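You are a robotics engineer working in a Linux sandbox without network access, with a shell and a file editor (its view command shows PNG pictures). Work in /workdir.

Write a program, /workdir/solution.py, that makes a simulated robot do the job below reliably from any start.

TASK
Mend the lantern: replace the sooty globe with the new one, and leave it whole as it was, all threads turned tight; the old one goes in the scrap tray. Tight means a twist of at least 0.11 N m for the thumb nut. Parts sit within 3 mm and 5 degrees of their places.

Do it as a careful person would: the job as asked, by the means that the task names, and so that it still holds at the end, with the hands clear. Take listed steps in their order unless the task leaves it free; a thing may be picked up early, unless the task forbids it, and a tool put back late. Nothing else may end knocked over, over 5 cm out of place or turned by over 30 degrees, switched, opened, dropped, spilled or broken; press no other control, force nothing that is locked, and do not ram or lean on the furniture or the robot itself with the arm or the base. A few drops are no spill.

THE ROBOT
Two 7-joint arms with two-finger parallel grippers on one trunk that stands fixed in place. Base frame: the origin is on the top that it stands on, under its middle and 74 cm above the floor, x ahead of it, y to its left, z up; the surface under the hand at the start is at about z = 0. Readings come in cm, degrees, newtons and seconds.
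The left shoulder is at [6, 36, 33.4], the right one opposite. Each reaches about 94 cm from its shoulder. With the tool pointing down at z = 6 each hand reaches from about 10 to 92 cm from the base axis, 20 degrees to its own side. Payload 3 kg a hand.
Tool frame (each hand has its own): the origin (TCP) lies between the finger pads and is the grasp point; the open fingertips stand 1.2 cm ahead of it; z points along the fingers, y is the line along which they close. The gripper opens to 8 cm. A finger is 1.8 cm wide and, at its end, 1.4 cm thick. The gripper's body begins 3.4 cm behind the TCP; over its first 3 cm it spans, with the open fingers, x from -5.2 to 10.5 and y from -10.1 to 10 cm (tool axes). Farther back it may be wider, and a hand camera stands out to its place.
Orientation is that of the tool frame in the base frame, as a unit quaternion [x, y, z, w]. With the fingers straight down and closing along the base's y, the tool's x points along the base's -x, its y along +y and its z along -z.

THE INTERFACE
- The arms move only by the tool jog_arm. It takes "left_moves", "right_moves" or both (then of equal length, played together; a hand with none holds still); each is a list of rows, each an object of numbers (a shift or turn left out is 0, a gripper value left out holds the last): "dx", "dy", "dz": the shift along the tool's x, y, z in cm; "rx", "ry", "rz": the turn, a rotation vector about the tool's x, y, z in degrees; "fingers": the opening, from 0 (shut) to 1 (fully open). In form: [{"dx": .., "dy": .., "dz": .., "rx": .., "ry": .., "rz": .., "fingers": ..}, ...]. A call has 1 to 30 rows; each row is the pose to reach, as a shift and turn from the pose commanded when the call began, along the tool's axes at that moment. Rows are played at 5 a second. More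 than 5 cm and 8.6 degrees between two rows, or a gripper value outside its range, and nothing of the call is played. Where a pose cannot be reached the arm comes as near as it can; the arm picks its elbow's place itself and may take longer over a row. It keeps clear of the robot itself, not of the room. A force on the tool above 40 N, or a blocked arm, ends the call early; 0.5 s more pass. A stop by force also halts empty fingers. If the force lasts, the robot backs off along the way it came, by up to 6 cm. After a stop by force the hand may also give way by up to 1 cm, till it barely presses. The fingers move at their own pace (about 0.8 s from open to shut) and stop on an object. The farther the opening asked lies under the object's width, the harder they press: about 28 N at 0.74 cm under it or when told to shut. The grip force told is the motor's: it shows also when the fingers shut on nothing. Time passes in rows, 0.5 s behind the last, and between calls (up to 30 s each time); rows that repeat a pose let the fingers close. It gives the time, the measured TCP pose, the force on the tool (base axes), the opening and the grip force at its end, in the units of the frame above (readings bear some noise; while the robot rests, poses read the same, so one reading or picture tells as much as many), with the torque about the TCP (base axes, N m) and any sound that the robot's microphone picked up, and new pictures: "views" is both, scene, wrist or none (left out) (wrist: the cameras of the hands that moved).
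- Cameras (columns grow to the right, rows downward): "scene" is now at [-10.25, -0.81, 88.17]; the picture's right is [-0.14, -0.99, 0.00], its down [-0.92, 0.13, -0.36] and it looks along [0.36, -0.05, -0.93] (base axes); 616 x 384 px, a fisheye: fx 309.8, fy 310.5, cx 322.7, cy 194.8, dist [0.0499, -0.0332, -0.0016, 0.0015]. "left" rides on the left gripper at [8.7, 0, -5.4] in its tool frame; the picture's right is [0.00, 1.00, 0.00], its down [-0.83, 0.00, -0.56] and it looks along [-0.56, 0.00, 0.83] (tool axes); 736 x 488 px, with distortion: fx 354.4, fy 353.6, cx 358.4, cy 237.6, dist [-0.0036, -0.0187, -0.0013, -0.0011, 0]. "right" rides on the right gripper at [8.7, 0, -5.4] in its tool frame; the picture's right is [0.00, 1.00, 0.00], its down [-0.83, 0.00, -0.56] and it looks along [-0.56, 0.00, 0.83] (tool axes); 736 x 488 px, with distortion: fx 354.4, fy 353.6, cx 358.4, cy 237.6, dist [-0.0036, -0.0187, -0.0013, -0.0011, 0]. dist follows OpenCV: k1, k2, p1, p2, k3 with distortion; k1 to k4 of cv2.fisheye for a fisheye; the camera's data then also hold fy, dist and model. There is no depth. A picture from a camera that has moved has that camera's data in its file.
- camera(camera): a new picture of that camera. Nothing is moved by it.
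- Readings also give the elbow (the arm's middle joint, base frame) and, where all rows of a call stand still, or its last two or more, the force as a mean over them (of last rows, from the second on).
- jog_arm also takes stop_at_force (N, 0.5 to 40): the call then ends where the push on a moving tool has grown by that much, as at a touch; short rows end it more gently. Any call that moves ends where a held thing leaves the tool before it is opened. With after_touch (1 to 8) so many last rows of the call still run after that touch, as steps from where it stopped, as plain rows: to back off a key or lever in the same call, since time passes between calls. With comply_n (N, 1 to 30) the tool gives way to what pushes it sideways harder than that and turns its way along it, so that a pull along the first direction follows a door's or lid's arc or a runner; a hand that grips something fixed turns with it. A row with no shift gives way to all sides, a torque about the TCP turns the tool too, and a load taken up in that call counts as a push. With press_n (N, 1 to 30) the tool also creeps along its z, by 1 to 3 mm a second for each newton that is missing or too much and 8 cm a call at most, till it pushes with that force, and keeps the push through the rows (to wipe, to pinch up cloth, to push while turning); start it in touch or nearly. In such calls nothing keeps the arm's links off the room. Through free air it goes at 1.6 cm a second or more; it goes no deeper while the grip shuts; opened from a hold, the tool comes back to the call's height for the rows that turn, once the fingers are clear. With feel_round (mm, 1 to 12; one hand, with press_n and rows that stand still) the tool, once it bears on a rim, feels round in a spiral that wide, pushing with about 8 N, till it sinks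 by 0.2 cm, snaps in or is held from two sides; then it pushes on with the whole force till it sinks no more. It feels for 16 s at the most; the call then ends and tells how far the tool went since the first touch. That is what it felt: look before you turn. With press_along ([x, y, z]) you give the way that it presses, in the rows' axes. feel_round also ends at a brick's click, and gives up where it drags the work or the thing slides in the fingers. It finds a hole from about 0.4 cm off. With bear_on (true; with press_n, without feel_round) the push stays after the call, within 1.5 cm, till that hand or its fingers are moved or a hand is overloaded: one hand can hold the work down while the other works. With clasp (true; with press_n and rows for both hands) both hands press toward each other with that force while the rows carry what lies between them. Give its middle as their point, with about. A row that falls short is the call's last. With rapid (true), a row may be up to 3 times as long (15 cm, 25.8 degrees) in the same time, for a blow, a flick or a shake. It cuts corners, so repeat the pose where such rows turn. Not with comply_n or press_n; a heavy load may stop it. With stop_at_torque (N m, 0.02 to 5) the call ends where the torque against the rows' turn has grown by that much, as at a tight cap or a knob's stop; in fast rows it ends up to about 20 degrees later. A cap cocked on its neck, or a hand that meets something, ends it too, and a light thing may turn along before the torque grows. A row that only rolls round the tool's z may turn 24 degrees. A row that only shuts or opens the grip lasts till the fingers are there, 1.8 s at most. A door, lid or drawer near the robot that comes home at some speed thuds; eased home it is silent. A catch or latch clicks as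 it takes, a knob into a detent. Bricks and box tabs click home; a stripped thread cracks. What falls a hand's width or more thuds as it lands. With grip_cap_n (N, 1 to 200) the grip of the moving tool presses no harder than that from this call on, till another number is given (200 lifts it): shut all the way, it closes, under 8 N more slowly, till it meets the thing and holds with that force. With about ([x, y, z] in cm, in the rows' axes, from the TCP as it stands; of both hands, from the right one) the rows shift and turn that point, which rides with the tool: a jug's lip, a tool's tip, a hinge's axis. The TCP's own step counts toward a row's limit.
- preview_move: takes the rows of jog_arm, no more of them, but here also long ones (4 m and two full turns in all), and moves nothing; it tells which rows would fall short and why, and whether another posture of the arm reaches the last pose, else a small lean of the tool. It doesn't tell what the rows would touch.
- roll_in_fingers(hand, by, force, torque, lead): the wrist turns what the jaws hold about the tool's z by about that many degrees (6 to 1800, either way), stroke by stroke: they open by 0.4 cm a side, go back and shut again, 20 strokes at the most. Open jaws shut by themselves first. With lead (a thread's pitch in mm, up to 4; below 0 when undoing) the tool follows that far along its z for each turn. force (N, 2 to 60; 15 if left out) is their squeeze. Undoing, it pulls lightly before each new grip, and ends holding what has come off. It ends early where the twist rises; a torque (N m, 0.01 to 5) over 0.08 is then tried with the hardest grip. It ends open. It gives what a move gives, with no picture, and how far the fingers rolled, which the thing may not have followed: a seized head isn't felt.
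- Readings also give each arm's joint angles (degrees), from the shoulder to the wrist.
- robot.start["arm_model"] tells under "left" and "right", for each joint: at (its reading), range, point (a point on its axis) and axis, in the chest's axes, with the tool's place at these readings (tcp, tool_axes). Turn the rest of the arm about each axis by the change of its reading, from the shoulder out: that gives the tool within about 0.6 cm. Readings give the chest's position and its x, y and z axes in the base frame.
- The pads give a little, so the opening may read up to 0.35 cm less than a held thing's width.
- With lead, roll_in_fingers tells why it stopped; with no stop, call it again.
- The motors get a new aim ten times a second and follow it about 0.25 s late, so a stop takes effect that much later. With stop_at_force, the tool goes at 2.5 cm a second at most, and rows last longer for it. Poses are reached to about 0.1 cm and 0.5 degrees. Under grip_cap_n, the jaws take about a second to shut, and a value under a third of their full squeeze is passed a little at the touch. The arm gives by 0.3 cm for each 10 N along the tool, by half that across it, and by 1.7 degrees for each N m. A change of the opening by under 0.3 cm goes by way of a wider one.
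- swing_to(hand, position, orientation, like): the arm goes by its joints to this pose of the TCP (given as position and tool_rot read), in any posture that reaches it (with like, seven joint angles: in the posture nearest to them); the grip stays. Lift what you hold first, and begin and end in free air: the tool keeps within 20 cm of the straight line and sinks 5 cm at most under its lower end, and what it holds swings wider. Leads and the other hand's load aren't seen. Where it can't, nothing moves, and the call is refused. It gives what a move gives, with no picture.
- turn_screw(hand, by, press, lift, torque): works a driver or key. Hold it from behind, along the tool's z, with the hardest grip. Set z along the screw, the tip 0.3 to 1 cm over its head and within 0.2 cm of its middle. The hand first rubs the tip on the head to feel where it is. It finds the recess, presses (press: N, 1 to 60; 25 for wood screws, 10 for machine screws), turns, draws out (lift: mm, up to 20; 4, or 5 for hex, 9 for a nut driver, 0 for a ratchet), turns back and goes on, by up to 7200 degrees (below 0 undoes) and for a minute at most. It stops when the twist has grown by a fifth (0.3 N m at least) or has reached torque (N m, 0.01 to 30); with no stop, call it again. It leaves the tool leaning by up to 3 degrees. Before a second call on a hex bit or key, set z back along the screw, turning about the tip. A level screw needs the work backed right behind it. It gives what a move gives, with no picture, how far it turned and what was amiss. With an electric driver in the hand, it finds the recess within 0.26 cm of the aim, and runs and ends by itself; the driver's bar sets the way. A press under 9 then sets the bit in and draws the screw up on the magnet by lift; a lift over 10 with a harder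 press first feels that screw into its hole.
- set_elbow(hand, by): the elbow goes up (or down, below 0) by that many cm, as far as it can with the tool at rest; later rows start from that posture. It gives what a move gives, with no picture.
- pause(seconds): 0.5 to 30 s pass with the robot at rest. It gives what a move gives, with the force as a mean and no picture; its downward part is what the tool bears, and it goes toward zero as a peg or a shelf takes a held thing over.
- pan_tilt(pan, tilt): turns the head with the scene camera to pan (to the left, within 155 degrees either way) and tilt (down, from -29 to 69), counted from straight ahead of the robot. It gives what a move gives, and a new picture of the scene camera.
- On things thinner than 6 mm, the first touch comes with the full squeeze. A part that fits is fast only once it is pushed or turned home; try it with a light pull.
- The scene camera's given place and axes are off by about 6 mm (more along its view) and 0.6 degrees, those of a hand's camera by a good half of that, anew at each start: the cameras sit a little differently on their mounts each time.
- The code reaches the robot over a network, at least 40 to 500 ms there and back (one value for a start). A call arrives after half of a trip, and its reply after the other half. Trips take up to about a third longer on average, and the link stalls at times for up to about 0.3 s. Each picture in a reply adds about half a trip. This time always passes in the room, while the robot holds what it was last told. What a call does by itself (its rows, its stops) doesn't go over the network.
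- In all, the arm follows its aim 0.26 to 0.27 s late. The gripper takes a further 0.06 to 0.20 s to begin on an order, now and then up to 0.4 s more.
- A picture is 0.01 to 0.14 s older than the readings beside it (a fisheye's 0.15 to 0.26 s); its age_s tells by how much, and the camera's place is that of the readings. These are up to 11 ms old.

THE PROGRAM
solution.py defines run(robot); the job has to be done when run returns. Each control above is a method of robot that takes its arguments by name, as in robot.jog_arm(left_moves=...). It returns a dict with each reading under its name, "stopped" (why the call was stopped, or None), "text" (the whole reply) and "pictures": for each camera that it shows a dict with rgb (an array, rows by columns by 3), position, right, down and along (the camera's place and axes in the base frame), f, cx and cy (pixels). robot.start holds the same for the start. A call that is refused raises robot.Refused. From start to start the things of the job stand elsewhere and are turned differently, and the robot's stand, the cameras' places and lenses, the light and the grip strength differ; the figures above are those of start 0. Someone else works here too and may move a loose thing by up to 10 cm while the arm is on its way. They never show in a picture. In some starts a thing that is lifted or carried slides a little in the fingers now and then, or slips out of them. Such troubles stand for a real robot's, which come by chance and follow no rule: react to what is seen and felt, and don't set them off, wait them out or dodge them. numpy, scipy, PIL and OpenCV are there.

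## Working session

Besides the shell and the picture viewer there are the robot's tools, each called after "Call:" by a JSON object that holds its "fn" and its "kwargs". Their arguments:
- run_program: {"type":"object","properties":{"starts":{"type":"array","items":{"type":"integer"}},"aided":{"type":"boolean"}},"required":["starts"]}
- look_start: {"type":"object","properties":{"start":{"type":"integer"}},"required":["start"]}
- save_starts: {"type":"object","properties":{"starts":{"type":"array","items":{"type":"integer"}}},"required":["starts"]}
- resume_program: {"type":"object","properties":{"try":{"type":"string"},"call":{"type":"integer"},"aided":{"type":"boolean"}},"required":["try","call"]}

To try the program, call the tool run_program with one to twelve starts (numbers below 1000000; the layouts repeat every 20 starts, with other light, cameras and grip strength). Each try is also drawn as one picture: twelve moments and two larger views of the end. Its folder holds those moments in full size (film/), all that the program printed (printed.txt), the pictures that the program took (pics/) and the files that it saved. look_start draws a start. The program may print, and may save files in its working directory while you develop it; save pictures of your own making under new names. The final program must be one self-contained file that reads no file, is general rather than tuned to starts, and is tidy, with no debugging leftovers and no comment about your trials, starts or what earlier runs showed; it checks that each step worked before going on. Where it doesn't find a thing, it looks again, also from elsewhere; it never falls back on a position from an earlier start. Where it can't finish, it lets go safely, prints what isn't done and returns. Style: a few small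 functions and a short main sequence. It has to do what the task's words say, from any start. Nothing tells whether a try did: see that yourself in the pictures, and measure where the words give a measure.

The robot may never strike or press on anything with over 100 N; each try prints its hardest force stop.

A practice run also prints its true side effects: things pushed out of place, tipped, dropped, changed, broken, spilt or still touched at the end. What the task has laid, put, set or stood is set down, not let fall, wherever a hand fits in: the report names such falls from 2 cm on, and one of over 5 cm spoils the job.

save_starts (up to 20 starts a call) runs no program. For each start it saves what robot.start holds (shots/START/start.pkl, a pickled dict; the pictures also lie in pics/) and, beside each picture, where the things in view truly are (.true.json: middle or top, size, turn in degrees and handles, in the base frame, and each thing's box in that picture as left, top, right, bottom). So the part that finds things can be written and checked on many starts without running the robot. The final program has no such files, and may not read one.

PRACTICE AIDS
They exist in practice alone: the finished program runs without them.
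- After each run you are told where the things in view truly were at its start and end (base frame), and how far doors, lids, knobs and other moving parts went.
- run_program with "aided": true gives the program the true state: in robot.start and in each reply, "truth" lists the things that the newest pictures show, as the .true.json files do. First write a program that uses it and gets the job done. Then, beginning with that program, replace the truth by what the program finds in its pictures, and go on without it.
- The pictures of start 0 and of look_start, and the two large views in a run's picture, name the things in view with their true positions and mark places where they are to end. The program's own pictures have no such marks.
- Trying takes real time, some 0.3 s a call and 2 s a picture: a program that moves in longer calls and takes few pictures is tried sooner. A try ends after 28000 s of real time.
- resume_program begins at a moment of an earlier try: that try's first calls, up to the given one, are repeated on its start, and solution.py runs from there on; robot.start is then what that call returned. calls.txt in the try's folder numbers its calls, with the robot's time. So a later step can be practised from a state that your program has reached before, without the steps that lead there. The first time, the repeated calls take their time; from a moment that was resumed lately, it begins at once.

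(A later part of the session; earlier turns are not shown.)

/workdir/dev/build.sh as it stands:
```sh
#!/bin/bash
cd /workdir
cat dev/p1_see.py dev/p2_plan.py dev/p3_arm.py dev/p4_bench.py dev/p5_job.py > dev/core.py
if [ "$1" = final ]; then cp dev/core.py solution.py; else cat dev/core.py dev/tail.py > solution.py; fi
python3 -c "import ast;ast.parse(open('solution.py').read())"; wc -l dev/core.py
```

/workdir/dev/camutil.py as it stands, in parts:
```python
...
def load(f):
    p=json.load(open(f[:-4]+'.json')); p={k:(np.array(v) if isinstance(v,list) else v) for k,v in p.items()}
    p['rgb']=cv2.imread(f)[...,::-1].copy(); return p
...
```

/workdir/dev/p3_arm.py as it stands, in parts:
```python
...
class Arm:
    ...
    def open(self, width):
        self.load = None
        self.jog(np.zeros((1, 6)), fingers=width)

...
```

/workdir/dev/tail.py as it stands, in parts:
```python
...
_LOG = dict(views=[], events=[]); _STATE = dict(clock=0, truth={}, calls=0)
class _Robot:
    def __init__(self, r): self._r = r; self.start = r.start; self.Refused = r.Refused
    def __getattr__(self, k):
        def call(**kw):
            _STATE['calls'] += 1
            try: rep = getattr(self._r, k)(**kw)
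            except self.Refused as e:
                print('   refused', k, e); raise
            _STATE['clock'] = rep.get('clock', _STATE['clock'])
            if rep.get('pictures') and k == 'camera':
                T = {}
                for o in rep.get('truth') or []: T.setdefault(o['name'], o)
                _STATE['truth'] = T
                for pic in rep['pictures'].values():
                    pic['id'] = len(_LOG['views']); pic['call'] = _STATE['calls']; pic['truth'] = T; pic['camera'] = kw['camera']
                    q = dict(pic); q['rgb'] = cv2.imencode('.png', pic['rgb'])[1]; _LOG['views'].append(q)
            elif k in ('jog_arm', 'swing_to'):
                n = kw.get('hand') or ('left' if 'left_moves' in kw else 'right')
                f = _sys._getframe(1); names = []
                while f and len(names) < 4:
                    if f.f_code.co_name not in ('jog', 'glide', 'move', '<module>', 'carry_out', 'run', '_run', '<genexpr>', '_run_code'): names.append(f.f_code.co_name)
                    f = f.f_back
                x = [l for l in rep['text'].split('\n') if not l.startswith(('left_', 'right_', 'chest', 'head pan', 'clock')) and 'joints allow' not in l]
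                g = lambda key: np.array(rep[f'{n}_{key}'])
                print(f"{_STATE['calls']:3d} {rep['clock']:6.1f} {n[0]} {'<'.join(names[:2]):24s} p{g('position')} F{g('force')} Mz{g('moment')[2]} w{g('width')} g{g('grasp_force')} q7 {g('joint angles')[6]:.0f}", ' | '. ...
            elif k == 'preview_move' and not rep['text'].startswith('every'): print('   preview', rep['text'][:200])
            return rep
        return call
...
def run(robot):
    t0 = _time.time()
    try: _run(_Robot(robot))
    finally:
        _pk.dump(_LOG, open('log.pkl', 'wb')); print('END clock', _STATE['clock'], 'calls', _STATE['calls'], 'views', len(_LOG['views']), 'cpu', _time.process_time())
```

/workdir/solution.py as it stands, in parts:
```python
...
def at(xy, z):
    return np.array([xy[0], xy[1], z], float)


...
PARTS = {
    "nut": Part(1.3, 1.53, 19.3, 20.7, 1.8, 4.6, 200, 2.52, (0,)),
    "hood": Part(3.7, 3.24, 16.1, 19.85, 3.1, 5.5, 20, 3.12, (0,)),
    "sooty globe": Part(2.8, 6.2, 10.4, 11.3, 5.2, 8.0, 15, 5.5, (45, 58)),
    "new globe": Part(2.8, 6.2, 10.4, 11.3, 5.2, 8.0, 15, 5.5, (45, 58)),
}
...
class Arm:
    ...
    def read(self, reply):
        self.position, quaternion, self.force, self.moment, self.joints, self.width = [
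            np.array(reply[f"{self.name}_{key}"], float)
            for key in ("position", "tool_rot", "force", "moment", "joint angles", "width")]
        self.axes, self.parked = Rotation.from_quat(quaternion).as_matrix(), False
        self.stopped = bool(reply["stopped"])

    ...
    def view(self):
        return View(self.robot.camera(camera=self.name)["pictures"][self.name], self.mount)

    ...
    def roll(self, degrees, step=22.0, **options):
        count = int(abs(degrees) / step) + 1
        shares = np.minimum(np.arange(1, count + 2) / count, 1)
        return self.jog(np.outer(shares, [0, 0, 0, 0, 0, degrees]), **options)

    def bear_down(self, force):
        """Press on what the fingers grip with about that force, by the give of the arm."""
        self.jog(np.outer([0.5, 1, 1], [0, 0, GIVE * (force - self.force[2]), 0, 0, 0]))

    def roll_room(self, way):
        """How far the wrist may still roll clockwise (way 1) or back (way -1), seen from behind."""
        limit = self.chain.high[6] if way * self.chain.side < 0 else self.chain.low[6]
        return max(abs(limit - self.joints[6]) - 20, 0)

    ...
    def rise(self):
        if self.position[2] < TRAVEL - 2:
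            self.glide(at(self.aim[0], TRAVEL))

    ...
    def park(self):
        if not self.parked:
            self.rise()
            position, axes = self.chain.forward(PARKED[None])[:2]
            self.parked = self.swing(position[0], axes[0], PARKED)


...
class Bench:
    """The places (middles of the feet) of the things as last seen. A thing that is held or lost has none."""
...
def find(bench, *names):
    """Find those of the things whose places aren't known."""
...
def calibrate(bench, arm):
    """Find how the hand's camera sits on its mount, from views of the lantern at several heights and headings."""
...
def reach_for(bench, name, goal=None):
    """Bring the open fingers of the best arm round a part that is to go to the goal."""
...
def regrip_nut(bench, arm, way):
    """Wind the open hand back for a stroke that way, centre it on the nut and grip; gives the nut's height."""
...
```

```bash
cd /workdir; for s in 3 8 12; do echo "=== $s"; n=$(grep -n TRUTH runs/015_start$s/printed.txt | head -1 | cut -d: -f1); m=$(grep -n TRUTH runs/015_start$s/printed.txt | tail -1 | cut -d: -f1); sed -n "$((n-4)),$((m+1))p" runs/015_start$s/printed.txt | sed 's/  */ /g' | cut -c1-130; done
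```

```text
=== 3
350 590.6 r regrip_nut<screw_tight p[16.28 17.11 21.12] F[ 0.7 0.5 -0.5] Mz0.04 w4.19 g0.1 q7 -186 
351 592.2 r close_on<regrip_nut p[16.35 17.11 21.09] F[-0.5 0. 0.2] Mz0.04 w2.47 g25.2 q7 -186 
352 593.5 r bear_down<screw_tight p[16.35 17.12 21.09] F[-0.2 -2.5 7.1] Mz0.04 w2.5 g24.7 q7 -186 
353 594.8 r roll<screw_tight p[16.38 17.13 21.08] F[ 0.7 -1.4 0.7] Mz0.04 w2.5 g25.1 q7 -175 stopped in row 3 (right hand): the to
 TRUTH [16.4, 17.1, 10.4] -81.0 nut [16.4, 17.1, 20.0] 125.0 rel -154.0
355 596.4 r bear_down<snug_up p[16.38 17.2 21.1 ] F[-0.9 -4.3 11.7] Mz0.01 w2.5 g24.8 q7 -175 
356 597.7 r roll<snug_up p[16.29 17.27 21.09] F[-0.6 -2.4 11.7] Mz0.1 w2.5 g25.2 q7 -172 
357 599.0 r roll<snug_up p[16.3 17.27 21.07] F[-0.8 -1.1 10.4] Mz0.14 w2.5 g25.0 q7 -170 
358 600.3 r roll<snug_up p[16.3 17.27 21.07] F[-1. -0.9 9.3] Mz0.08 w2.5 g24.5 q7 -167 
359 601.6 r bear_down<snug_up p[16.31 17.28 21.06] F[-2.8 -2.6 12.9] Mz0.01 w2.5 g24.7 q7 -167 
360 602.9 r roll<snug_up p[16.31 17.3 21.05] F[-1.4 -1.3 12.4] Mz0.13 w2.5 g25.2 q7 -163 
361 604.2 r roll<snug_up p[16.34 17.34 21.03] F[-1.3 -2.7 12. ] Mz0.11 w2.5 g24.8 q7 -161 
362 605.6 r roll<snug_up p[16.34 17.33 20.98] F[-1.2 1.1 11.8] Mz0.16 w2.49 g25.2 q7 -158 
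363 606.9 r roll<snug_up p[16.34 17.32 20.91] F[-1. -1.8 8.9] Mz0.13 w2.5 g25.2 q7 -154 
364 608.2 r bear_down<snug_up p[16.34 17.33 20.88] F[ 0.9 -2. 12.2] Mz0.09 w2.5 g25.2 q7 -154 
365 609.5 r roll<snug_up p[16.35 17.31 20.8 ] F[1.5 0.4 8.9] Mz0.09 w2.52 g24.8 q7 -152 
366 610.8 r bear_down<snug_up p[16.35 17.31 20.8 ] F[ 2.9 1.1 14.3] Mz0.07 w2.52 g24.9 q7 -151 
367 612.1 r roll<snug_up p[16.36 17.31 20.79] F[-0.6 0.5 13.5] Mz0.15 w2.53 g25.2 q7 -148 
368 613.4 r roll<snug_up p[16.38 17.32 20.79] F[-1. -0.6 13.3] Mz0.14 w2.5 g25.1 q7 -145 
 TRUTH [16.3, 17.2, 10.4] -84.0 nut [16.3, 17.2, 20.0] 107.0 rel -169.0
370 615.0 r bear_down<regrip_nut p[16.33 17.25 20.85] F[1.6 1.8 3.5] Mz0.01 w2.5 g24.7 q7 -145 
371 616.7 r open<regrip_nut p[16.35 17.27 20.84] F[-0.1 -0.1 -0.1] Mz0.0 w4.24 g0.0 q7 -145 
372 618.0 r roll<regrip_nut p[16.32 17.18 20.67] F[0.3 0.4 0.1] Mz0.03 w4.24 g0.1 q7 -188 
 fit regrip_nut v[68] nut [16.35 17.25 19.28 0. 0. ] seen 0.86 err [0.05 0.05 0.03] tilt 0 yaw 107.0
374 619.5 r regrip_nut<screw_tight p[16.42 17.27 21.11] F[ 0.3 0.4 -0.6] Mz0.0 w4.24 g0.0 q7 -188 
375 620.9 r close_on<regrip_nut p[16.39 17.28 21.1 ] F[-1.4 -0.8 0.9] Mz0.01 w2.47 g25.4 q7 -188 
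376 622.2 r bear_down<screw_tight p[16.35 17.3 21.09] F[-1.8 -1.3 4.6] Mz-0.05 w2.47 g24.8 q7 -188 
377 623.7 r roll<screw_tight p[16.37 17.27 21.06] F[-0.3 0.1 -0.6] Mz0.01 w2.47 g24.9 q7 -176 stopped in row 3 (right hand): the t
 TRUTH [16.4, 17.2, 10.4] -96.0 nut [16.4, 17.2, 20.0] 95.0 rel -169.0
379 625.3 r bear_down<snug_up p[16.38 17.32 21.06] F[-1. -4.1 13.6] Mz-0.02 w2.47 g24.7 q7 -176 
380 626.6 r roll<snug_up p[16.3 17.4 20.99] F[-2. -1.5 12.3] Mz0.1 w2.47 g25.0 q7 -173 
381 627.9 r bear_down<snug_up p[16.3 17.4 20.98] F[-3.8 -1.2 13.6] Mz0.09 w2.47 g25.3 q7 -173 
382 629.2 r roll<snug_up p[16.37 17.45 20.91] F[-1.2 -1.3 13.3] Mz0.12 w2.49 g24.8 q7 -170 
383 630.5 r roll<snug_up p[16.38 17.49 20.83] F[-1.3 -1.3 13.2] Mz0.15 w2.5 g25.2 q7 -167 
384 631.8 r roll<snug_up p[16.39 17.46 20.83] F[-1.8 -0.1 11.8] Mz0.16 w2.5 g25.0 q7 -164 
385 633.1 r bear_down<snug_up p[16.39 17.46 20.82] F[-2.7 -0.4 15.5] Mz0.08 w2.5 g25.0 q7 -164 
386 634.4 r roll<snug_up p[16.41 17.48 20.82] F[-1.5 0. 15.2] Mz0.22 w2.51 g24.8 q7 -161 
 TRUTH [16.4, 17.4, 10.4] -100.0 nut [16.4, 17.4, 20.0] 90.0 rel -170.0
388 636.1 r bear_down<screw_tight p[16.42 17.36 20.84] F[0.4 1.7 3.7] Mz0.01 w2.51 g24.9 q7 -161 
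=== 8
399 660.7 r regrip_nut<screw_tight p[40.08 0.85 21.13] F[ 0. -0.4 0.5] Mz-0.01 w4.15 g0.2 q7 -188 
400 662.1 r close_on<regrip_nut p[40.09 0.85 21.13] F[ 0.9 -1.2 -0.4] Mz0.0 w2.49 g34.9 q7 -188 
401 663.4 r bear_down<screw_tight p[40.13 0.84 21.11] F[-1.1 1.4 8.2] Mz0.02 w2.49 g34.8 q7 -188 
402 664.7 r roll<screw_tight p[40.1 0.83 21.09] F[0.1 0.4 1.2] Mz0.04 w2.48 g35.2 q7 -177 stopped in row 3 (right hand): the torqu
 TRUTH [40.1, 0.8, 10.4] -117.0 nut [40.1, 0.8, 20.0] 57.0 rel 174.0
404 666.2 r bear_down<snug_up p[40.11 0.85 21.09] F[-3.3 -2.5 8.9] Mz-0.02 w2.47 g35.2 q7 -177 
405 667.4 r roll<snug_up p[40.12 0.89 21.08] F[-2.5 -0.4 8.7] Mz0.07 w2.47 g35.0 q7 -174 
406 668.7 r bear_down<snug_up p[40.12 0.91 21.1 ] F[-4. -1.4 13.2] Mz-0.02 w2.47 g34.5 q7 -174 
407 669.9 r roll<snug_up p[40.15 0.94 21.08] F[-5.1 -1.6 16.2] Mz0.04 w2.47 g35.3 q7 -170 
408 671.1 r roll<snug_up p[40.15 1.02 21.05] F[-4.3 1. 14.9] Mz0.08 w2.47 g35.4 q7 -168 
409 672.4 r roll<snug_up p[40.15 1.01 21.03] F[-0.5 2.7 11.9] Mz0.06 w2.47 g34.8 q7 -165 
410 673.6 r roll<snug_up p[40.15 1.01 21.03] F[-0.9 1.9 11.3] Mz0.07 w2.47 g35.2 q7 -162 
411 674.9 r roll<snug_up p[40.19 1.02 21.02] F[-1.6 1.9 11. ] Mz0.1 w2.47 g35.1 q7 -159 
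412 676.1 r roll<snug_up p[40.19 1.02 21.01] F[-1.5 -0.8 12.9] Mz0.1 w2.47 g35.5 q7 -156 
413 677.4 r roll<snug_up p[40.19 1.01 21. ] F[-1.6 1.4 12.7] Mz0.13 w2.47 g34.7 q7 -153 
414 678.6 r roll<snug_up p[40.21 0.98 20.99] F[-1.2 1.5 12. ] Mz0.16 w2.48 g35.0 q7 -150 
415 679.9 r roll<snug_up p[40.25 0.9 20.98] F[-1.9 -0.6 11.1] Mz0.14 w2.46 g35.0 q7 -147 
 TRUTH [40.2, 0.9, 10.4] -121.0 nut [40.2, 0.9, 20.0] 32.0 rel 153.0
417 681.3 r bear_down<regrip_nut p[40.21 0.8 20.98] F[1.4 2.3 1.9] Mz0.02 w2.46 g35.1 q7 -147 
418 682.4 r open<regrip_nut p[40.21 0.68 20.9 ] F[-0.5 0.3 -0.1] Mz0.01 w4.16 g0.0 q7 -147 
419 683.6 r roll<regrip_nut p[40.15 0.79 20.88] F[ 0.6 0.4 -0.3] Mz0.01 w4.16 g0.1 q7 -189 
 fit regrip_nut v[79] nut [40.23 0.78 19.27 0. 0. ] seen 0.89 err [ 0.03 -0.02 0.02] tilt 0 yaw 32.0
421 685.0 r regrip_nut<screw_tight p[40.16 0.8 21.03] F[-0.4 0.4 -0.1] Mz-0.01 w4.16 g0.1 q7 -188 
422 686.4 r close_on<regrip_nut p[40.17 0.8 21.02] F[-0.4 -0.5 0.8] Mz-0.02 w2.53 g35.6 q7 -188 
423 687.6 r bear_down<screw_tight p[40.18 0.79 21.02] F[-2.8 0.8 4.9] Mz-0.02 w2.53 g34.5 q7 -188 
424 688.8 r roll<screw_tight p[40.3 0.8 21. ] F[ 0. -0.3 1.2] Mz-0.07 w2.48 g34.7 q7 -182 stopped in row 2 (right hand): the torqu
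 TRUTH [40.3, 0.8, 10.4] -126.0 nut [40.3, 0.8, 20.0] 27.0 rel 153.0
426 690.2 r bear_down<snug_up p[40.31 0.81 21. ] F[-4.4 -2.7 12.6] Mz0.04 w2.48 g34.7 q7 -182 
427 691.5 r roll<snug_up p[40.33 0.94 20.99] F[-3.3 -1.1 12.6] Mz0.09 w2.47 g35.3 q7 -180 
428 692.8 r bear_down<snug_up p[40.34 0.95 20.99] F[-4.4 -1.9 15.8] Mz-0.02 w2.47 g34.8 q7 -180 
429 694.1 r roll<snug_up p[40.37 0.96 20.91] F[-2.3 -0.9 14.3] Mz0.0 w2.46 g35.0 q7 -176 
430 695.3 r roll<snug_up p[40.38 0.96 20.87] F[-0.7 -1.4 12.7] Mz0.16 w2.45 g35.0 q7 -173 
431 696.6 r bear_down<snug_up p[40.38 0.97 20.87] F[-2.3 -1.4 15.3] Mz0.05 w2.45 g35.8 q7 -173 
432 697.8 r roll<snug_up p[40.37 0.95 20.84] F[-0.2 1.6 13. ] Mz0.19 w2.45 g34.3 q7 -171 
 TRUTH [40.3, 0.9, 10.4] -127.0 nut [40.4, 0.9, 20.0] 25.0 rel 152.0
434 699.3 r bear_down<screw_tight p[40.38 0.92 20.84] F[0.4 2.3 1.8] Mz0.05 w2.45 g34.9 q7 -170 
=== 12
355 594.9 r regrip_nut<screw_tight p[20.92 20.63 21.01] F[ 0. -1.1 -0.4] Mz-0.02 w4.21 g0.1 q7 -181 
356 596.4 r close_on<regrip_nut p[20.88 20.63 20.99] F[-1.3 -0.4 0.2] Mz-0.01 w2.51 g43.6 q7 -181 
357 597.8 r bear_down<screw_tight p[20.87 20.63 20.99] F[-0.9 -1.2 6.3] Mz0.0 w2.51 g44.3 q7 -181 
358 600.1 r roll<screw_tight p[20.95 20.54 20.98] F[ 0.7 -1.4 0.5] Mz-0.05 w2.51 g44.2 q7 -149 stopped in row 7 (right hand): the 
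 TRUTH [20.9, 20.5, 10.4] -73.0 nut [20.9, 20.5, 20.0] 139.0 rel -148.0
360 601.8 r bear_down<snug_up p[20.94 20.57 20.98] F[ 1.4 -2.2 7.9] Mz0.05 w2.51 g44.1 q7 -149 
361 603.1 r roll<snug_up p[20.77 20.66 21. ] F[-2.2 -1.2 9.9] Mz0.06 w2.51 g43.6 q7 -146 
362 604.4 r bear_down<snug_up p[20.77 20.67 21. ] F[-2.8 -2. 12.5] Mz0.02 w2.51 g44.6 q7 -146 
363 605.7 r roll<snug_up p[20.78 20.67 20.99] F[-1.8 -2.3 11.6] Mz0.05 w2.51 g43.9 q7 -143 
364 607.0 r roll<snug_up p[20.78 20.69 20.98] F[-2.8 -2.5 12.6] Mz0.04 w2.51 g43.9 q7 -140 
365 608.3 r roll<snug_up p[20.79 20.71 20.98] F[-2.1 1.3 10.4] Mz-0.01 w2.52 g44.1 q7 -137 
366 609.6 r roll<snug_up p[20.79 20.7 20.93] F[-2. -2.6 10.7] Mz0.1 w2.52 g44.0 q7 -134 
367 610.9 r roll<snug_up p[20.81 20.71 20.92] F[-1.1 1.6 8.6] Mz0.08 w2.52 g43.5 q7 -131 
368 612.2 r bear_down<snug_up p[20.82 20.72 20.92] F[-1.8 -0.4 14. ] Mz0.0 w2.52 g44.2 q7 -131 
369 613.6 r roll<snug_up p[20.83 20.72 20.88] F[-0.1 0.7 12.2] Mz0.0 w2.47 g44.0 q7 -128 
370 614.9 r roll<snug_up p[20.83 20.72 20.87] F[ 0.5 0.2 13. ] Mz-0.08 w2.46 g43.9 q7 -125 
371 616.2 r roll<snug_up p[20.84 20.72 20.84] F[-0.3 1. 9.8] Mz0.11 w2.42 g44.3 q7 -122 
372 617.5 r bear_down<snug_up p[20.84 20.72 20.84] F[-2.3 0.4 13. ] Mz0.04 w2.42 g43.9 q7 -122 
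373 618.8 r roll<snug_up p[20.86 20.72 20.83] F[-2.8 -0.2 14.7] Mz0.08 w2.41 g43.7 q7 -120 
 TRUTH [20.7, 20.7, 10.4] -77.0 nut [20.7, 20.7, 20.0] 120.0 rel -163.0
375 620.4 r bear_down<regrip_nut p[20.89 20.65 20.83] F[0.1 3. 4. ] Mz0.01 w2.41 g43.8 q7 -120 
376 622.1 r open<regrip_nut p[20.89 20.67 20.82] F[ 0.4 0.3 -0.7] Mz0.02 w4.19 g0.0 q7 -119 
377 623.9 r roll<regrip_nut p[20.91 20.58 20.65] F[ 0.1 0.3 -0.7] Mz0.0 w4.19 g0.0 q7 -186 
 fit regrip_nut v[69] nut [20.76 20.72 19.32 0. 0. ] seen 0.86 err [0.06 0.02 0.07] tilt 0 yaw 120.0
379 625.4 r regrip_nut<screw_tight p[20.61 20.78 21.08] F[0.5 0.3 0. ] Mz0.0 w4.19 g0.1 q7 -186 
380 626.9 r close_on<regrip_nut p[20.64 20.77 21.07] F[1.2 1. 0.4] Mz0.01 w2.5 g44.0 q7 -186 
381 628.2 r bear_down<screw_tight p[20.72 20.79 21.03] F[ 1.5 -2.6 6.7] Mz0.02 w2.5 g44.0 q7 -186 
382 629.3 r roll<screw_tight p[20.67 20.84 21.01] F[-0.7 -0.6 -0.1] Mz0.05 w2.49 g43.7 q7 -182 stopped in row 3 (right hand): the 
 TRUTH [20.7, 20.8, 10.4] -79.0 nut [20.7, 20.8, 20.0] 118.0 rel -163.0
384 630.9 r bear_down<snug_up p[20.69 20.87 21.02] F[-1.8 -3.8 11.9] Mz0.04 w2.49 g43.8 q7 -182 
385 632.2 r roll<snug_up p[20.64 20.96 21.01] F[-1.3 -1.7 10.5] Mz0.03 w2.49 g44.6 q7 -180 
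386 633.5 r bear_down<snug_up p[20.67 20.99 21.01] F[-3.8 -4.3 16. ] Mz0.0 w2.49 g44.3 q7 -180 
387 634.8 r roll<snug_up p[20.68 21.05 20.96] F[-2.5 -4.1 14.7] Mz-0.04 w2.45 g44.0 q7 -177 
388 636.1 r roll<snug_up p[20.67 21.04 20.92] F[-1.9 -3.2 13.2] Mz0.07 w2.45 g44.1 q7 -174 
389 637.5 r roll<snug_up p[20.67 21.07 20.9 ] F[-0.5 -1.2 12. ] Mz0.09 w2.44 g44.1 q7 -171 
390 638.8 r bear_down<snug_up p[20.67 21.07 20.9 ] F[-0.8 2.3 14.6] Mz0.04 w2.44 g43.7 q7 -171 
391 640.1 r roll<snug_up p[20.68 21.07 20.89] F[-1.5 1.4 15.8] Mz0.14 w2.44 g44.0 q7 -168 
392 641.4 r roll<snug_up p[20.69 21.05 20.87] F[-2.9 1.5 17. ] Mz0.15 w2.44 g44.0 q7 -165 
393 642.7 r roll<snug_up p[20.73 21.05 20.86] F[-2. -0.7 14.8] Mz0.15 w2.44 g44.2 q7 -162 
394 644.0 r roll<snug_up p[20.73 21.05 20.85] F[-0.3 -0.6 14.6] Mz0.15 w2.44 g43.8 q7 -159 
395 645.3 r roll<snug_up p[20.74 21.04 20.84] F[-0.8 0.3 14. ] Mz0.15 w2.45 g43.9 q7 -156 
396 646.6 r roll<snug_up p[20.74 21.04 20.84] F[ 0.7 -2. 16.7] Mz0.2 w2.45 g43.6 q7 -154 
 TRUTH [20.6, 20.9, 10.4] -82.0 nut [20.6, 20.9, 20.0] 100.0 rel -178.0
398 648.2 r bear_down<screw_tight p[20.75 20.98 20.83] F[1.3 0. 3. ] Mz0.02 w2.45 g44.2 q7 -153 
```

```bash
cd /workdir; for s in 1 2 3 4 6 7 8 12; do echo "=== $s"; grep -E "bear_down<unscrew|roll<unscrew" runs/015_start$s/printed.txt | head -3 | sed 's/  */ /g' | cut -c1-130; grep "fit .* lantern" runs/015_start$s/printed.txt | awk '{print $NF}' | uniq | tr '\n' ' '; echo; done
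```

```text
=== 1
 50 80.4 r bear_down<unscrew p[30.21 20.5 20.97] F[0.5 0.3 8.6] Mz-0.05 w2.53 g24.3 q7 94 
 51 84.4 r roll<unscrew p[30.17 20.55 20.84] F[-0.8 0.1 8.3] Mz-0.06 w2.44 g23.9 q7 50 
 52 87.5 r roll<unscrew p[30.29 20.66 20.88] F[-1. -0.4 9. ] Mz0.04 w2.44 g23.9 q7 -179 
-87.0 -71.0 -89.0 
=== 2
 50 95.3 r bear_down<unscrew p[35.73 2.61 21.11] F[ 0. -3.1 14.6] Mz-0.08 w2.47 g38.0 q7 99 
 51 99.5 r roll<unscrew p[35.76 2.64 21.08] F[-0.2 -0.5 9.8] Mz0.0 w2.45 g38.8 q7 54 
 52 102.8 r roll<unscrew p[35.72 2.63 21.13] F[-0.1 -0.6 12.3] Mz-0.06 w2.45 g38.6 q7 -189 
-96.0 -95.0 -99.0 
=== 3
 36 61.8 r bear_down<unscrew p[16.16 16.26 21.09] F[-0.5 -5.2 11.6] Mz0.05 w2.48 g25.2 q7 97 
 37 65.9 r roll<unscrew p[16.17 16.44 20.99] F[-1.4 0.4 8. ] Mz-0.01 w2.48 g25.0 q7 53 
 38 69.2 r roll<unscrew p[16.14 16.34 21.04] F[-2.1 -5.2 9.6] Mz-0.02 w2.48 g24.8 q7 -185 
-88.0 -75.0 -100.0 
=== 4
 50 89.0 r bear_down<unscrew p[26.56 16.72 20.99] F[-3.2 -0.5 6.5] Mz0.03 w2.42 g42.7 q7 96 
 51 93.2 r roll<unscrew p[26.58 16.73 20.94] F[-0.7 0.4 7.2] Mz-0.13 w2.46 g42.5 q7 53 
 52 96.6 r roll<unscrew p[26.6 16.79 20.97] F[1.1 2.8 8.6] Mz-0.05 w2.46 g42.6 q7 -184 
-97.0 -57.0 -69.0 
=== 6
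 36 69.8 r bear_down<unscrew p[21.99 19.62 21.15] F[-0.7 -0.3 9.3] Mz0.03 w2.47 g36.1 q7 95 
 37 74.1 r roll<unscrew p[22.01 19.64 21.13] F[1.4 0.2 9.4] Mz-0.04 w2.47 g35.6 q7 52 
 38 77.4 r roll<unscrew p[22.02 19.65 21.21] F[2.1 3. 7. ] Mz0.03 w2.47 g36.2 q7 -183 
-68.0 -62.0 -63.0 
=== 7
 50 88.9 r bear_down<unscrew p[24.24 9.68 21.04] F[-0.9 -3.3 9.1] Mz0.03 w2.51 g29.8 q7 99 
 51 93.0 r roll<unscrew p[24.37 9.71 21. ] F[-0.7 -3.1 8.4] Mz0.01 w2.51 g29.7 q7 54 
 52 96.2 r roll<unscrew p[24.4 9.74 21.04] F[ 1.1 -0.8 7.5] Mz0.03 w2.51 g30.1 q7 -190 
-114.0 -94.0 -106.0 
=== 8
 54 87.3 r bear_down<unscrew p[39.25 0.62 21.15] F[-3.4 -3.3 11.1] Mz-0.01 w2.51 g35.0 q7 99 
 55 91.4 r roll<unscrew p[39.26 0.62 21.13] F[-2.5 1.8 9.9] Mz-0.01 w2.51 g34.9 q7 54 
 56 94.6 r roll<unscrew p[39.31 0.64 21.18] F[-1.3 2.3 11.5] Mz0.03 w2.51 g34.2 q7 -189 
-108.0 -102.0 -127.0 
=== 12
 40 70.0 r bear_down<unscrew p[20.82 20.04 21.03] F[-1.4 -4.3 9.1] Mz0.0 w2.52 g43.8 q7 95 
 41 74.2 r roll<unscrew p[20.93 20.16 21. ] F[ 0.5 -1.8 8.8] Mz-0.01 w2.52 g43.8 q7 52 
 42 77.3 r roll<unscrew p[20.91 20.17 21.05] F[ 1.6 -1.5 10.1] Mz0.04 w2.52 g43.7 q7 -183 
-83.0 -65.0 -83.0 
```

```bash
cd /workdir; cat > /tmp/yaw.py <<'E'
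import pickle,sys,glob
for d in sys.argv[1:]:
    L=pickle.load(open(d+'/log.pkl','rb'))
    ids={e[1][0]:e[7] for e in L['events'] if e[0]=='fit'}
    out=[]
    for v in L['views']:
        T=v['truth']
        if 'gas lantern' in T and 'thumb nut' in T and T['thumb nut']['centre'][2]>19 and ids.get(v['id'],'TRUTH') in('regrip_nut','TRUTH') and v['camera']!='scene':
            out.append(f"{'*' if v['id'] not in ids else ''}{T['gas lantern']['yaw']:.0f}")
    print(d,' '.join(out))
E
python3 /tmp/yaw.py runs/015_start*; ls runs/014_start14 runs/015_start4/pics | head -30; cat runs/015_start4/calls.txt | head -5
```

```text
runs/015_start1 *-87 *-87 *-87 *-87 *-87 *-87 *-87 *-87 -87 -75 -75 -75 -74 -74 -74 -73 -71 -71 *-71 -71 -71 -71 -73 -76 -76 -77 -81 -87 *-87 *-89
runs/015_start12 *-83 *-83 *-83 *-83 *-83 -83 -70 -69 -68 -68 -66 -65 -65 -65 *-65 -65 -65 -65 -65 -65 -66 -66 -71 -71 *-73 *-77 -77 *-79 *-82
runs/015_start2 *-96 *-96 *-96 *-96 *-96 *-96 *-96 *-96 -96 -95 -95 -95 -95 -95 -95 -95 -95 -95 *-95 -95 -95 -95 -95 -95 -95 -95 -95 *-96 *-99
runs/015_start3 *-88 *-88 *-88 *-88 -88 -78 -78 -77 -77 -77 -77 -75 -75 *-75 -75 -75 -77 -78 -79 -79 -79 -80 -81 *-81 *-84 -84 *-96 *-100
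runs/015_start4 *-97 *-97 *-97 *-97 *-97 *-97 *-97 *-97 -97 -66 -65 -59 -59 -58 -58 -58 -57 -57 *-57 -57 -58 -60 -60 -61 -63 -64 -65 -65 *-65 *-69
runs/015_start6 *-68 *-68 *-68 *-68 -68 -63 -63 -63 -63 -63 -63 -63 -62 -62
runs/015_start7 *-114 *-114 *-114 *-114 *-114 *-114 *-114 *-114 -114 -100 -100 -99 -98 -95 -95 -95 -94 -94 *-94 -94 -95 -95 -96 -96 -97 -97 -97 -102 *-100 *-105
runs/015_start8 *-108 *-108 *-108 *-108 *-108 *-108 *-108 *-108 *-108 -108 -105 -105 -105 -104 -104 -102 -102 -102 -102 *-102 -102 -102 -103 -108 -109 -109 -111 -115 -118 *-117 *-121 -121 *-126 *-127
runs/014_start14:
calls.txt
film
film.png
log.pkl
pics
printed.txt
solution.py

runs/015_start4/pics:
000_left.json
000_left.png
000_right.json
000_right.png
000_scene.json
000_scene.png
004_scene.json
004_scene.png
005_scene.json
005_scene.png
006_scene.json
006_scene.png
007_scene.json
007_scene.png
012_left.json
012_left.png
014_left.json
014_left.png
017_left.json
017_left.png
1 3.8 s swing_to
2 9.2 s swing_to
3 10.6 s pan_tilt
4 11.0 s camera
5 17.7 s pan_tilt
```

```bash
cd /workdir; cat dev/mont.py | head -30; cat > /tmp/vw.py <<'E'
import pickle,sys,cv2,numpy as np
d=sys.argv[1]; ids=[int(x) for x in sys.argv[3:]]
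L=pickle.load(open(d+'/log.pkl','rb'))
ims=[]
for i in ids:
    v=L['views'][i]; im=cv2.imdecode(v['rgb'],1)[...,::-1].copy()
    im=cv2.resize(im,(736,488)); cv2.putText(im,f"v{i} {v['camera']}",(5,20),0,0.7,(0,0,255),2); ims.append(im)
while len(ims)%2: ims.append(0*ims[0])
cv2.imwrite(sys.argv[2],np.vstack([np.hstack(ims[k:k+2]) for k in range(0,len(ims),2)]))
E
python3 /tmp/vw.py runs/015_start4 /tmp/a.png 7 10 12 30 61 74
```

```text
import sys
from PIL import Image, ImageDraw
out, cols, scale = sys.argv[1], int(sys.argv[2]), float(sys.argv[3])
fs = sys.argv[4:]
ims=[Image.open(f).convert('RGB') for f in fs]
w=int(max(i.width for i in ims)*scale); h=int(max(i.height for i in ims)*scale)
rows=(len(ims)+cols-1)//cols
W=Image.new('RGB',(w*cols,h*rows))
for k,(f,i) in enumerate(zip(fs,ims)):
    i=i.resize((int(i.width*scale),int(i.height*scale)),Image.LANCZOS)
    ImageDraw.Draw(i).text((3,3),'/'.join(f.split('/')[-3::2]) if f.count('/')>1 else f,fill=(255,255,0))
    W.paste(i,(w*(k%cols),h*(k//cols)))
W.save(out)
```

View /tmp/a.png

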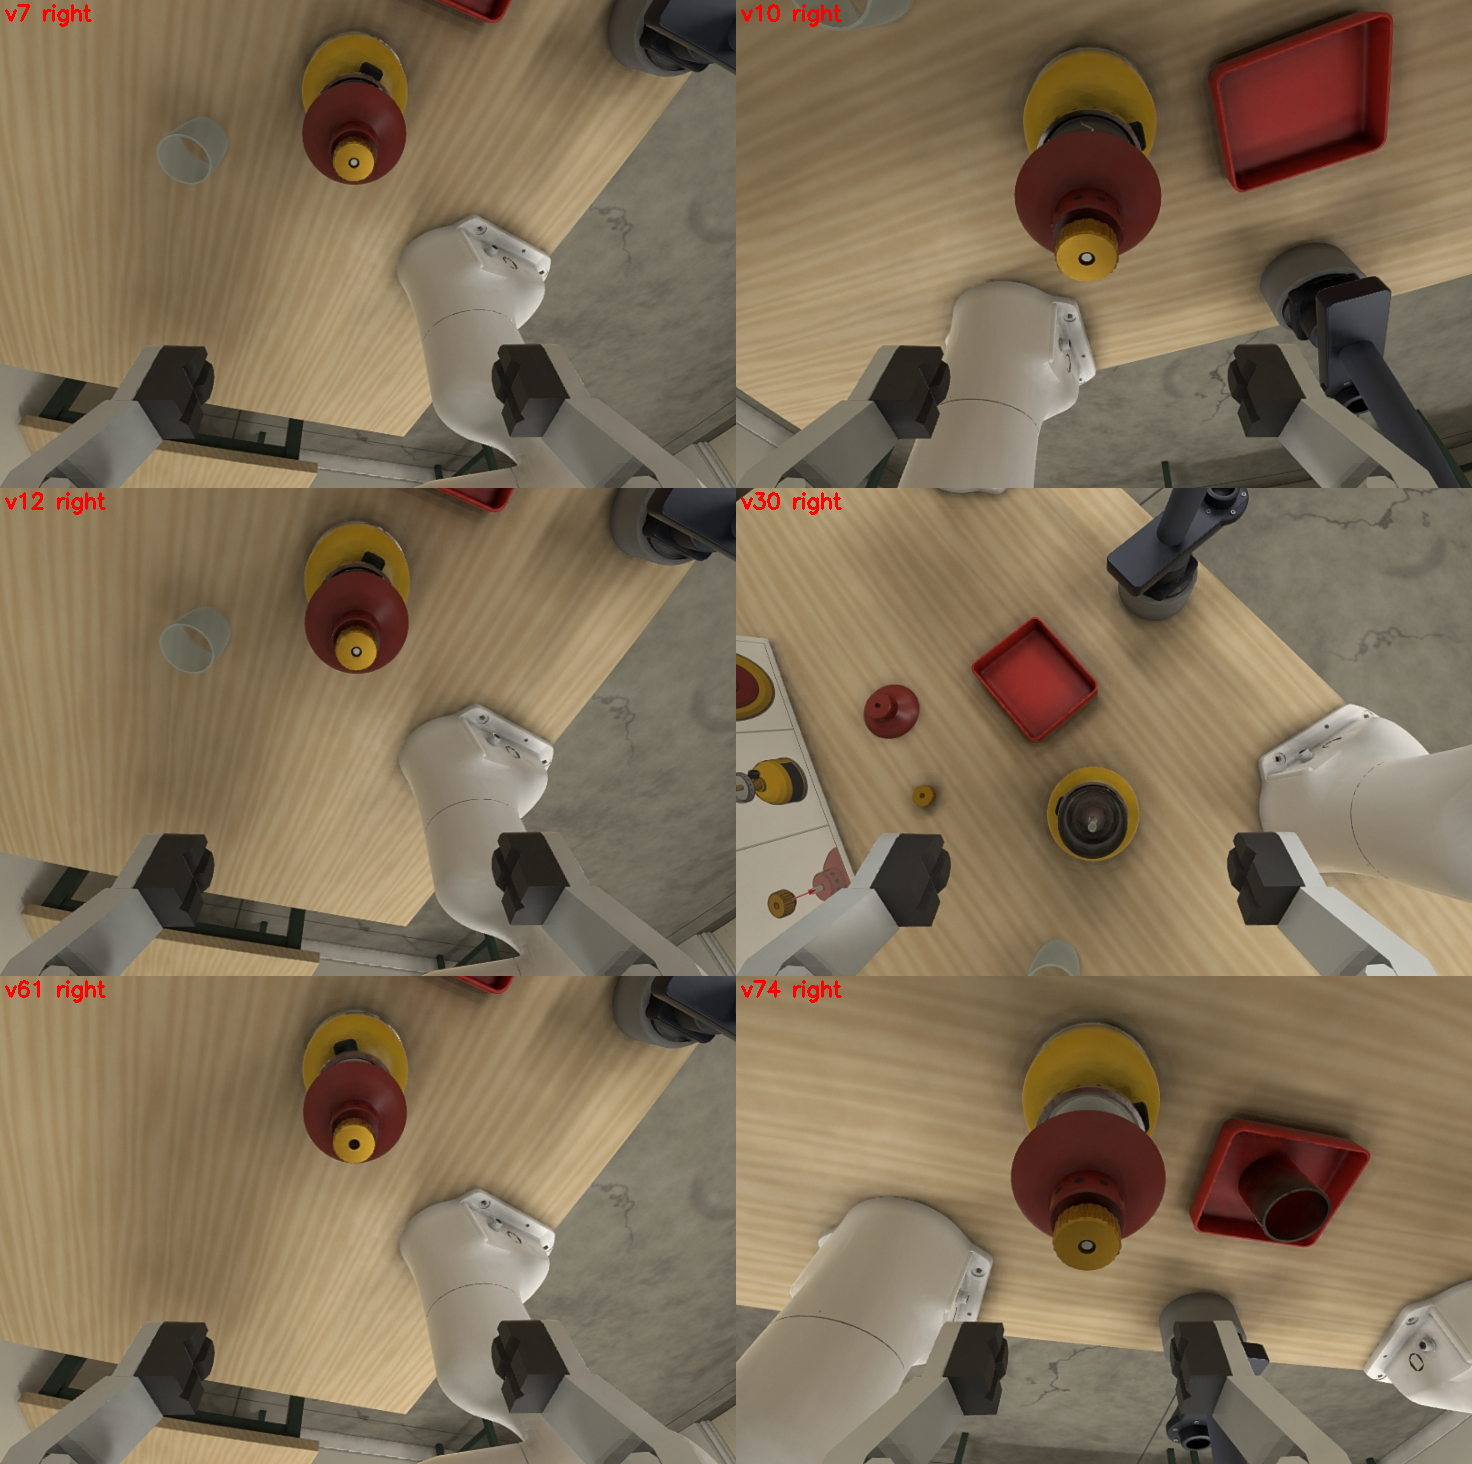

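```bash
cd /workdir; grep -n -B3 -A3 "left the tool" runs/0*/printed.txt | sed 's/  */ /g' | cut -c1-210 | head -70; cat dev/x1.py | head -50
```

```text
runs/009_start0/printed.txt-323- 447.5 l lift p[52.94 20.93 2.96] e[0.06 0.03 0.01] r[ 0. 0. -0.] F[ 1. 0.2 -1.6] M[ 0. 0.02 -0.01] w2.52 g28.2 q[ 18 26 0 137 0 17 -50] 
runs/009_start0/printed.txt-324- 448.7 l lift p[52.84 20.89 5.9 ] e[-0.04 -0.01 -0.05] r[ 0. 0. -0.] F[ 0.3 -0.5 -0.8] M[ 0.03 -0.03 -0.01] w2.52 g27.8 q[ 18 22 0 138 0 20 -50] 
runs/009_start0/printed.txt-325- look thumb nut lifted gas lantern [24.9, 4.7, 10.4] y-94.0 t0; new globe [24.8, 4.6, 13.5] y68.0 t0; hood [24.9, 4.7, 17.7] y-81.0 t0; thumb nut [52.9, 20.8, 5.2] y141.0 t0; soo
runs/009_start0/printed.txt:326: 451.0 l rise p[53.05 20.91 21.92] e[ 0.17 0.01 -14.08] r[-0.1 -0.1 -0. ] F[ 0.4 0.4 -0.4] M[ 0. -0.02 0.05] w0.0 g21.8 q[ 17 0 1 137 0 43 -50] stopped in row 8 (left hand): the 
runs/009_start0/printed.txt-327- 453.2 l swing p[24.85 4.74 36.03] e[-0.05 0.04 0.03] r[-0.3 -0.1 -0.3] F[-0.3 0.2 0. ] M[ 0.03 0. -0.02] w0.0 g21.9 q[ 59 -34 0 147 0 67 -40] 
runs/009_start0/printed.txt-328- wanted [ 59. -34. -0. 147. -0. 67. -40.]
runs/009_start0/printed.txt-329- score 6.0 every row is in reach
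--
runs/011_start0/printed.txt-243-176 347.9 r swing<park p[ 15.79 -91.52 45.79] F[-0.4 -1.3 -0.5] Mz0.03 w2.48 q7 0 
runs/011_start0/printed.txt-244-Giving up, as the nut can't be found. Not done: take the thumb nut off, take the hood off, put the sooty globe in the scrap tray, set the new globe in, put the hood back, screw t
runs/011_start0/printed.txt-245- refused swing_to it found no way there; nothing moved
runs/011_start0/printed.txt:246:178 357.0 r swing<go_over p[ 39.65 -18.9 40.78] F[-1.5 2.6 -1.2] Mz0.03 w0.0 q7 82 heard: thud | stopped (right hand): the held thing left the tool; the commanded pose is now the
runs/011_start0/printed.txt-247-While putting down: the nut is no longer between the fingers.
runs/011_start0/printed.txt-248-179 358.5 r open<free_hands p[ 39.7 -19.25 40.92] F[ 0.7 -0.1 0.7] Mz-0.02 w8.02 q7 82 
runs/011_start0/printed.txt-249-180 363.5 r swing<park p[ 15.75 -91.51 45.75] F[-0.5 0.1 -0.7] Mz0.02 w8.02 q7 0 
--
runs/012_start0/printed.txt-163-125 226.8 r reach_for<take_off p[25.37 5.29 22.16] F[-0.1 0.6 -0.2] Mz0.03 w5.47 q7 -40 
runs/012_start0/printed.txt-164-126 229.2 r reach_for<take_off p[25.48 5.32 19.2 ] F[ 1.2 0.3 -0.1] Mz-0.01 w5.47 q7 -40 
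runs/012_start0/printed.txt-165-127 231.6 r close_on<take_off p[25.45 5.31 19.2 ] F[-0.3 0.1 -0.9] Mz-0.04 w3.04 q7 -40 
runs/012_start0/printed.txt:166:128 234.6 r lift<take_off p[25.48 5.31 23.27] F[-0.8 0.2 0. ] Mz-0.03 w0.01 q7 -41 stopped in row 12 (right hand): the held thing left the tool; the commanded pose is now the mea
runs/012_start0/printed.txt-167-Setback: the hood is no longer between the fingers.
runs/012_start0/printed.txt-168-129 236.4 r open<free_hands p[25.48 5.31 23.28] F[-0.6 -0.1 0. ] Mz-0.01 w7.98 q7 -41 
runs/012_start0/printed.txt-169-130 238.3 r rise<free_hands p[25.51 5.27 36.23] F[ 0.4 -0.9 -1. ] Mz0.01 w7.98 q7 -41 
--
runs/015_start6/printed.txt-273-228 431.9 r reach_for<put_on p[42.96 31.5 3.13] F[-0.7 -0.2 -0.5] Mz0.04 w5.46 g0.1 q7 -49 
runs/015_start6/printed.txt-274-229 434.2 r close_on<put_on p[42.91 31.5 3.13] F[0.4 0.2 0.8] Mz-0.07 w3.11 g17.5 q7 -49 
runs/015_start6/printed.txt-275-230 435.9 r lift<put_on p[42.92 31.52 4.03] F[-0.4 -0.3 -0.1] Mz0.01 w3.11 g18.0 q7 -49 
runs/015_start6/printed.txt:276:231 438.3 r rise<go_over p[43.04 31.44 22.27] F[0.3 0.2 2.7] Mz0.02 w0.0 g22.8 q7 -50 stopped in row 8 (right hand): the held thing left the tool; the commanded pose is now the m
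runs/015_start6/printed.txt-277-Setback: the hood is no longer between the fingers.
runs/015_start6/printed.txt-278-232 439.9 r open<free_hands p[42.89 31.36 21.97] F[ 0. -0.3 1. ] Mz0.03 w8.01 g0.2 q7 -49 
runs/015_start6/printed.txt-279-233 442.0 r rise<free_hands p[42.77 31.5 35.78] F[-0.7 0. 0. ] Mz0.01 w8.01 g0.0 q7 -49 
--
runs/015_start8/printed.txt-291-237 397.7 l reach_for<put_on p[ 40.94 -19.08 3.12] F[-0.9 0.4 0.8] Mz-0.04 w5.57 g0.0 q7 20 
runs/015_start8/printed.txt-292-238 400.0 l close_on<put_on p[ 40.93 -19.09 3.13] F[0.4 0.1 0.8] Mz-0.01 w3.16 g20.9 q7 20 
runs/015_start8/printed.txt-293-239 401.4 l lift<put_on p[ 40.93 -19.07 4.18] F[ 0.6 -0.3 -0.5] Mz0.01 w3.16 g20.8 q7 20 
runs/015_start8/printed.txt:294:240 403.3 l rise<go_over p[ 41.05 -19.36 19.09] F[0.3 0. 0.8] Mz0.0 w0.64 g0.1 q7 20 stopped in row 7 (left hand): the held thing left the tool; the commanded pose is now the mea
runs/015_start8/printed.txt-295-Setback: the hood is no longer between the fingers.
runs/015_start8/printed.txt-296-241 404.9 l open<free_hands p[ 41.01 -19.32 18.9 ] F[-0.1 -0.1 -1.1] Mz0.01 w7.99 g0.1 q7 21 
runs/015_start8/printed.txt-297-242 407.0 l rise<free_hands p[ 41.2 -19.15 35.68] F[ 0.1 0.5 -0.3] Mz0.01 w7.99 g0.1 q7 20 

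def _exp(robot):
    bench = Bench(robot); find(bench)
    bench.place.update({name: at(bench.place["lantern"], PARTS[name].seat) for name in ("sooty globe", "hood", "nut")})
    arm = bench.arms[1]; calibrate(bench, arm)
    PARTS['nut'] = PARTS['nut']._replace(grip=1.7)
    arm = reach_for(bench, 'nut')
    def truth():
        v = arm.view(); T = v.picture['truth']; l, n = T['gas lantern'], T['thumb nut']
        print('     TRUTH', l['centre'], l['yaw'], 'hood', T['hood']['yaw'], 'nut', n['centre'], n['yaw'], 'rel', (n['yaw'] - l['yaw'] + 180) % 360 - 180)
        return v
    def mz(n=4):
        r = [robot._r.pause(seconds=0.5) for _ in range(n)]
        m = [x['right_moment'][2] for x in r]
        print('     Mz', m, 'mean %.3f' % np.mean(m), 'Fz', [x['right_force'][2] for x in r], 'z', r[-1]['right_position'][2]); return np.mean(m)
    def z(dz, rz, n=1):
        arm.trust = 1; arm.jog(np.outer(np.minimum(np.arange(1, n + 2) / n, 1), [0, 0, dz, 0, 0, rz]))
    arm.close_on('nut'); mz(); print([robot._r.pause(seconds=3)['right_moment'][2] for _ in range(5)])
    z(0.3, 0); mz(2); z(0.3, 0); mz(2); truth()
    for k in range(15):
        z(0, -3, 2); m = mz()
        if k % 3 == 2: truth()
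    z(0, -60, 5); mz(); truth(); z(0, 50, 5); mz(); truth()
    for k in range(30):
        z(0, 3, 2); m = mz()
        if k % 3 == 2: truth()
        if m > 0.26: break
    truth(); mz(8)
    for k in range(15):
        z(0, -3, 2); m = mz()
        if k % 3 == 2: truth()
    z(-0.6, 0, 2); mz(2); arm.open(5); arm.rise()
_run = _exp
```

```bash
cd /workdir; python3 - <<'E'
s=open('dev/tail.py').read()
s=s.replace("class _Robot:", '''import builtins as _bi
_LINES = []
def print(*a):
    _LINES.append(' '.join(map(str, a)))
    if _LINES[-1].startswith(('Setback', 'Giving', 'The lantern', 'END', '!')): _bi.print(_LINES[-1])
class _Robot:''',1)
s=s.replace("'cpu', _time.process_time())", "'cpu', round(_time.process_time()))\n        open('log.txt', 'w').write('\\n'.join(_LINES) + '\\n')")
open('dev/tail.py','w').write(s)
E
cat > dev/x2.py <<'E'

def _exp(robot):
    bench = Bench(robot); find(bench)
    bench.place.update({name: at(bench.place["lantern"], PARTS[name].seat) for name in ("sooty globe", "hood", "nut")})
    arm = bench.arms[1]; calibrate(bench, arm)
    arm = reach_for(bench, 'nut')
    def truth():
        v = arm.view(); T = v.picture['truth']; l, n = T['gas lantern'], T['thumb nut']
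        print('! TRUTH', l['centre'], l['yaw'], 'hood', T['hood']['yaw'], 'nut', n['centre'], n['yaw'], 'rel', (n['yaw'] - l['yaw'] + 180) % 360 - 180, 'F', arm.force, 'Mz', arm.moment[2])
    arm.roll(-arm.roll_room(-1))
    for k in range(5):
        truth(); arm.roll(min(68, arm.roll_room(1)))
    regrip_nut(bench, arm, 1); truth()
    for k in range(8):
        arm.roll(10, step=3); truth()
    arm.bear_down(-2); truth()
    for k in range(3):
        arm.roll(-10, step=3); truth()
    arm.bear_down(-4); truth()
    for k in range(3):
        arm.roll(10, step=3); truth()
    arm.bear_down(-8); truth()
    arm.bear_down(0); truth()
    arm.open(5); arm.rise(); truth(); arm.park()
_run = _exp
E
dev/build.sh; cat dev/x2.py >> solution.py
```

```text
952 dev/core.py
```

Call:
{"fn": "run_program", "kwargs": {"starts": [4], "aided": true}}

```text
start 4: the program crashed; ended at 36 s after 16 calls; force stops 0; side effects: none; picture: runs/016_start4/film.png
truly, at the start (base frame, cm): gas lantern middle [26.6, 16.5, 10.4], turned -97.0 degrees; new globe middle [41.5, 27.6, 3.1], turned 26.0 degrees; hood middle [26.6, 16.5, 17.7], turned -97.0 degrees; thumb nut middle [26.6, 16.5, 20.1], turned -97.0 degrees; sooty globe middle [26.6, 16.5, 13.5], turned -97.0 degrees; scrap tray top [21.1, -0.1, 0.4], turned -91.0 degrees; leaflet middle [59.4, -11.7, 13.3], turned -104.0 degrees
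truly, at the end (base frame, cm): gas lantern middle [26.6, 16.5, 10.4], turned -97.0 degrees; new globe middle [41.5, 27.6, 3.1], turned 26.0 degrees; hood middle [26.6, 16.5, 17.7], turned -97.0 degrees; thumb nut middle [26.6, 16.5, 20.1], turned -97.0 degrees; sooty globe middle [26.6, 16.5, 13.5], turned -97.0 degrees; scrap tray top [21.1, -0.1, 0.4], turned -91.0 degrees; scrap tray middle [21.1, -0.1, 1.5], turned -91.0 degrees
END clock 35.5 calls 16 views 6 cpu 10
Traceback (most recent call last):
  File "solution.py", line 1037, in run
    try: _run(_Robot(robot))
         ~~~~^^^^^^^^^^^^^^^
  File "solution.py", line 1045, in _exp
    arm = bench.arms[1]; calibrate(bench, arm)
                         ~~~~~~~~~^^^^^^^^^^^^
  File "solution.py", line 637, in calibrate
    raise Setback("the views of the lantern don't agree")
<run_path>.Setback: the views of the lantern don't agree
```

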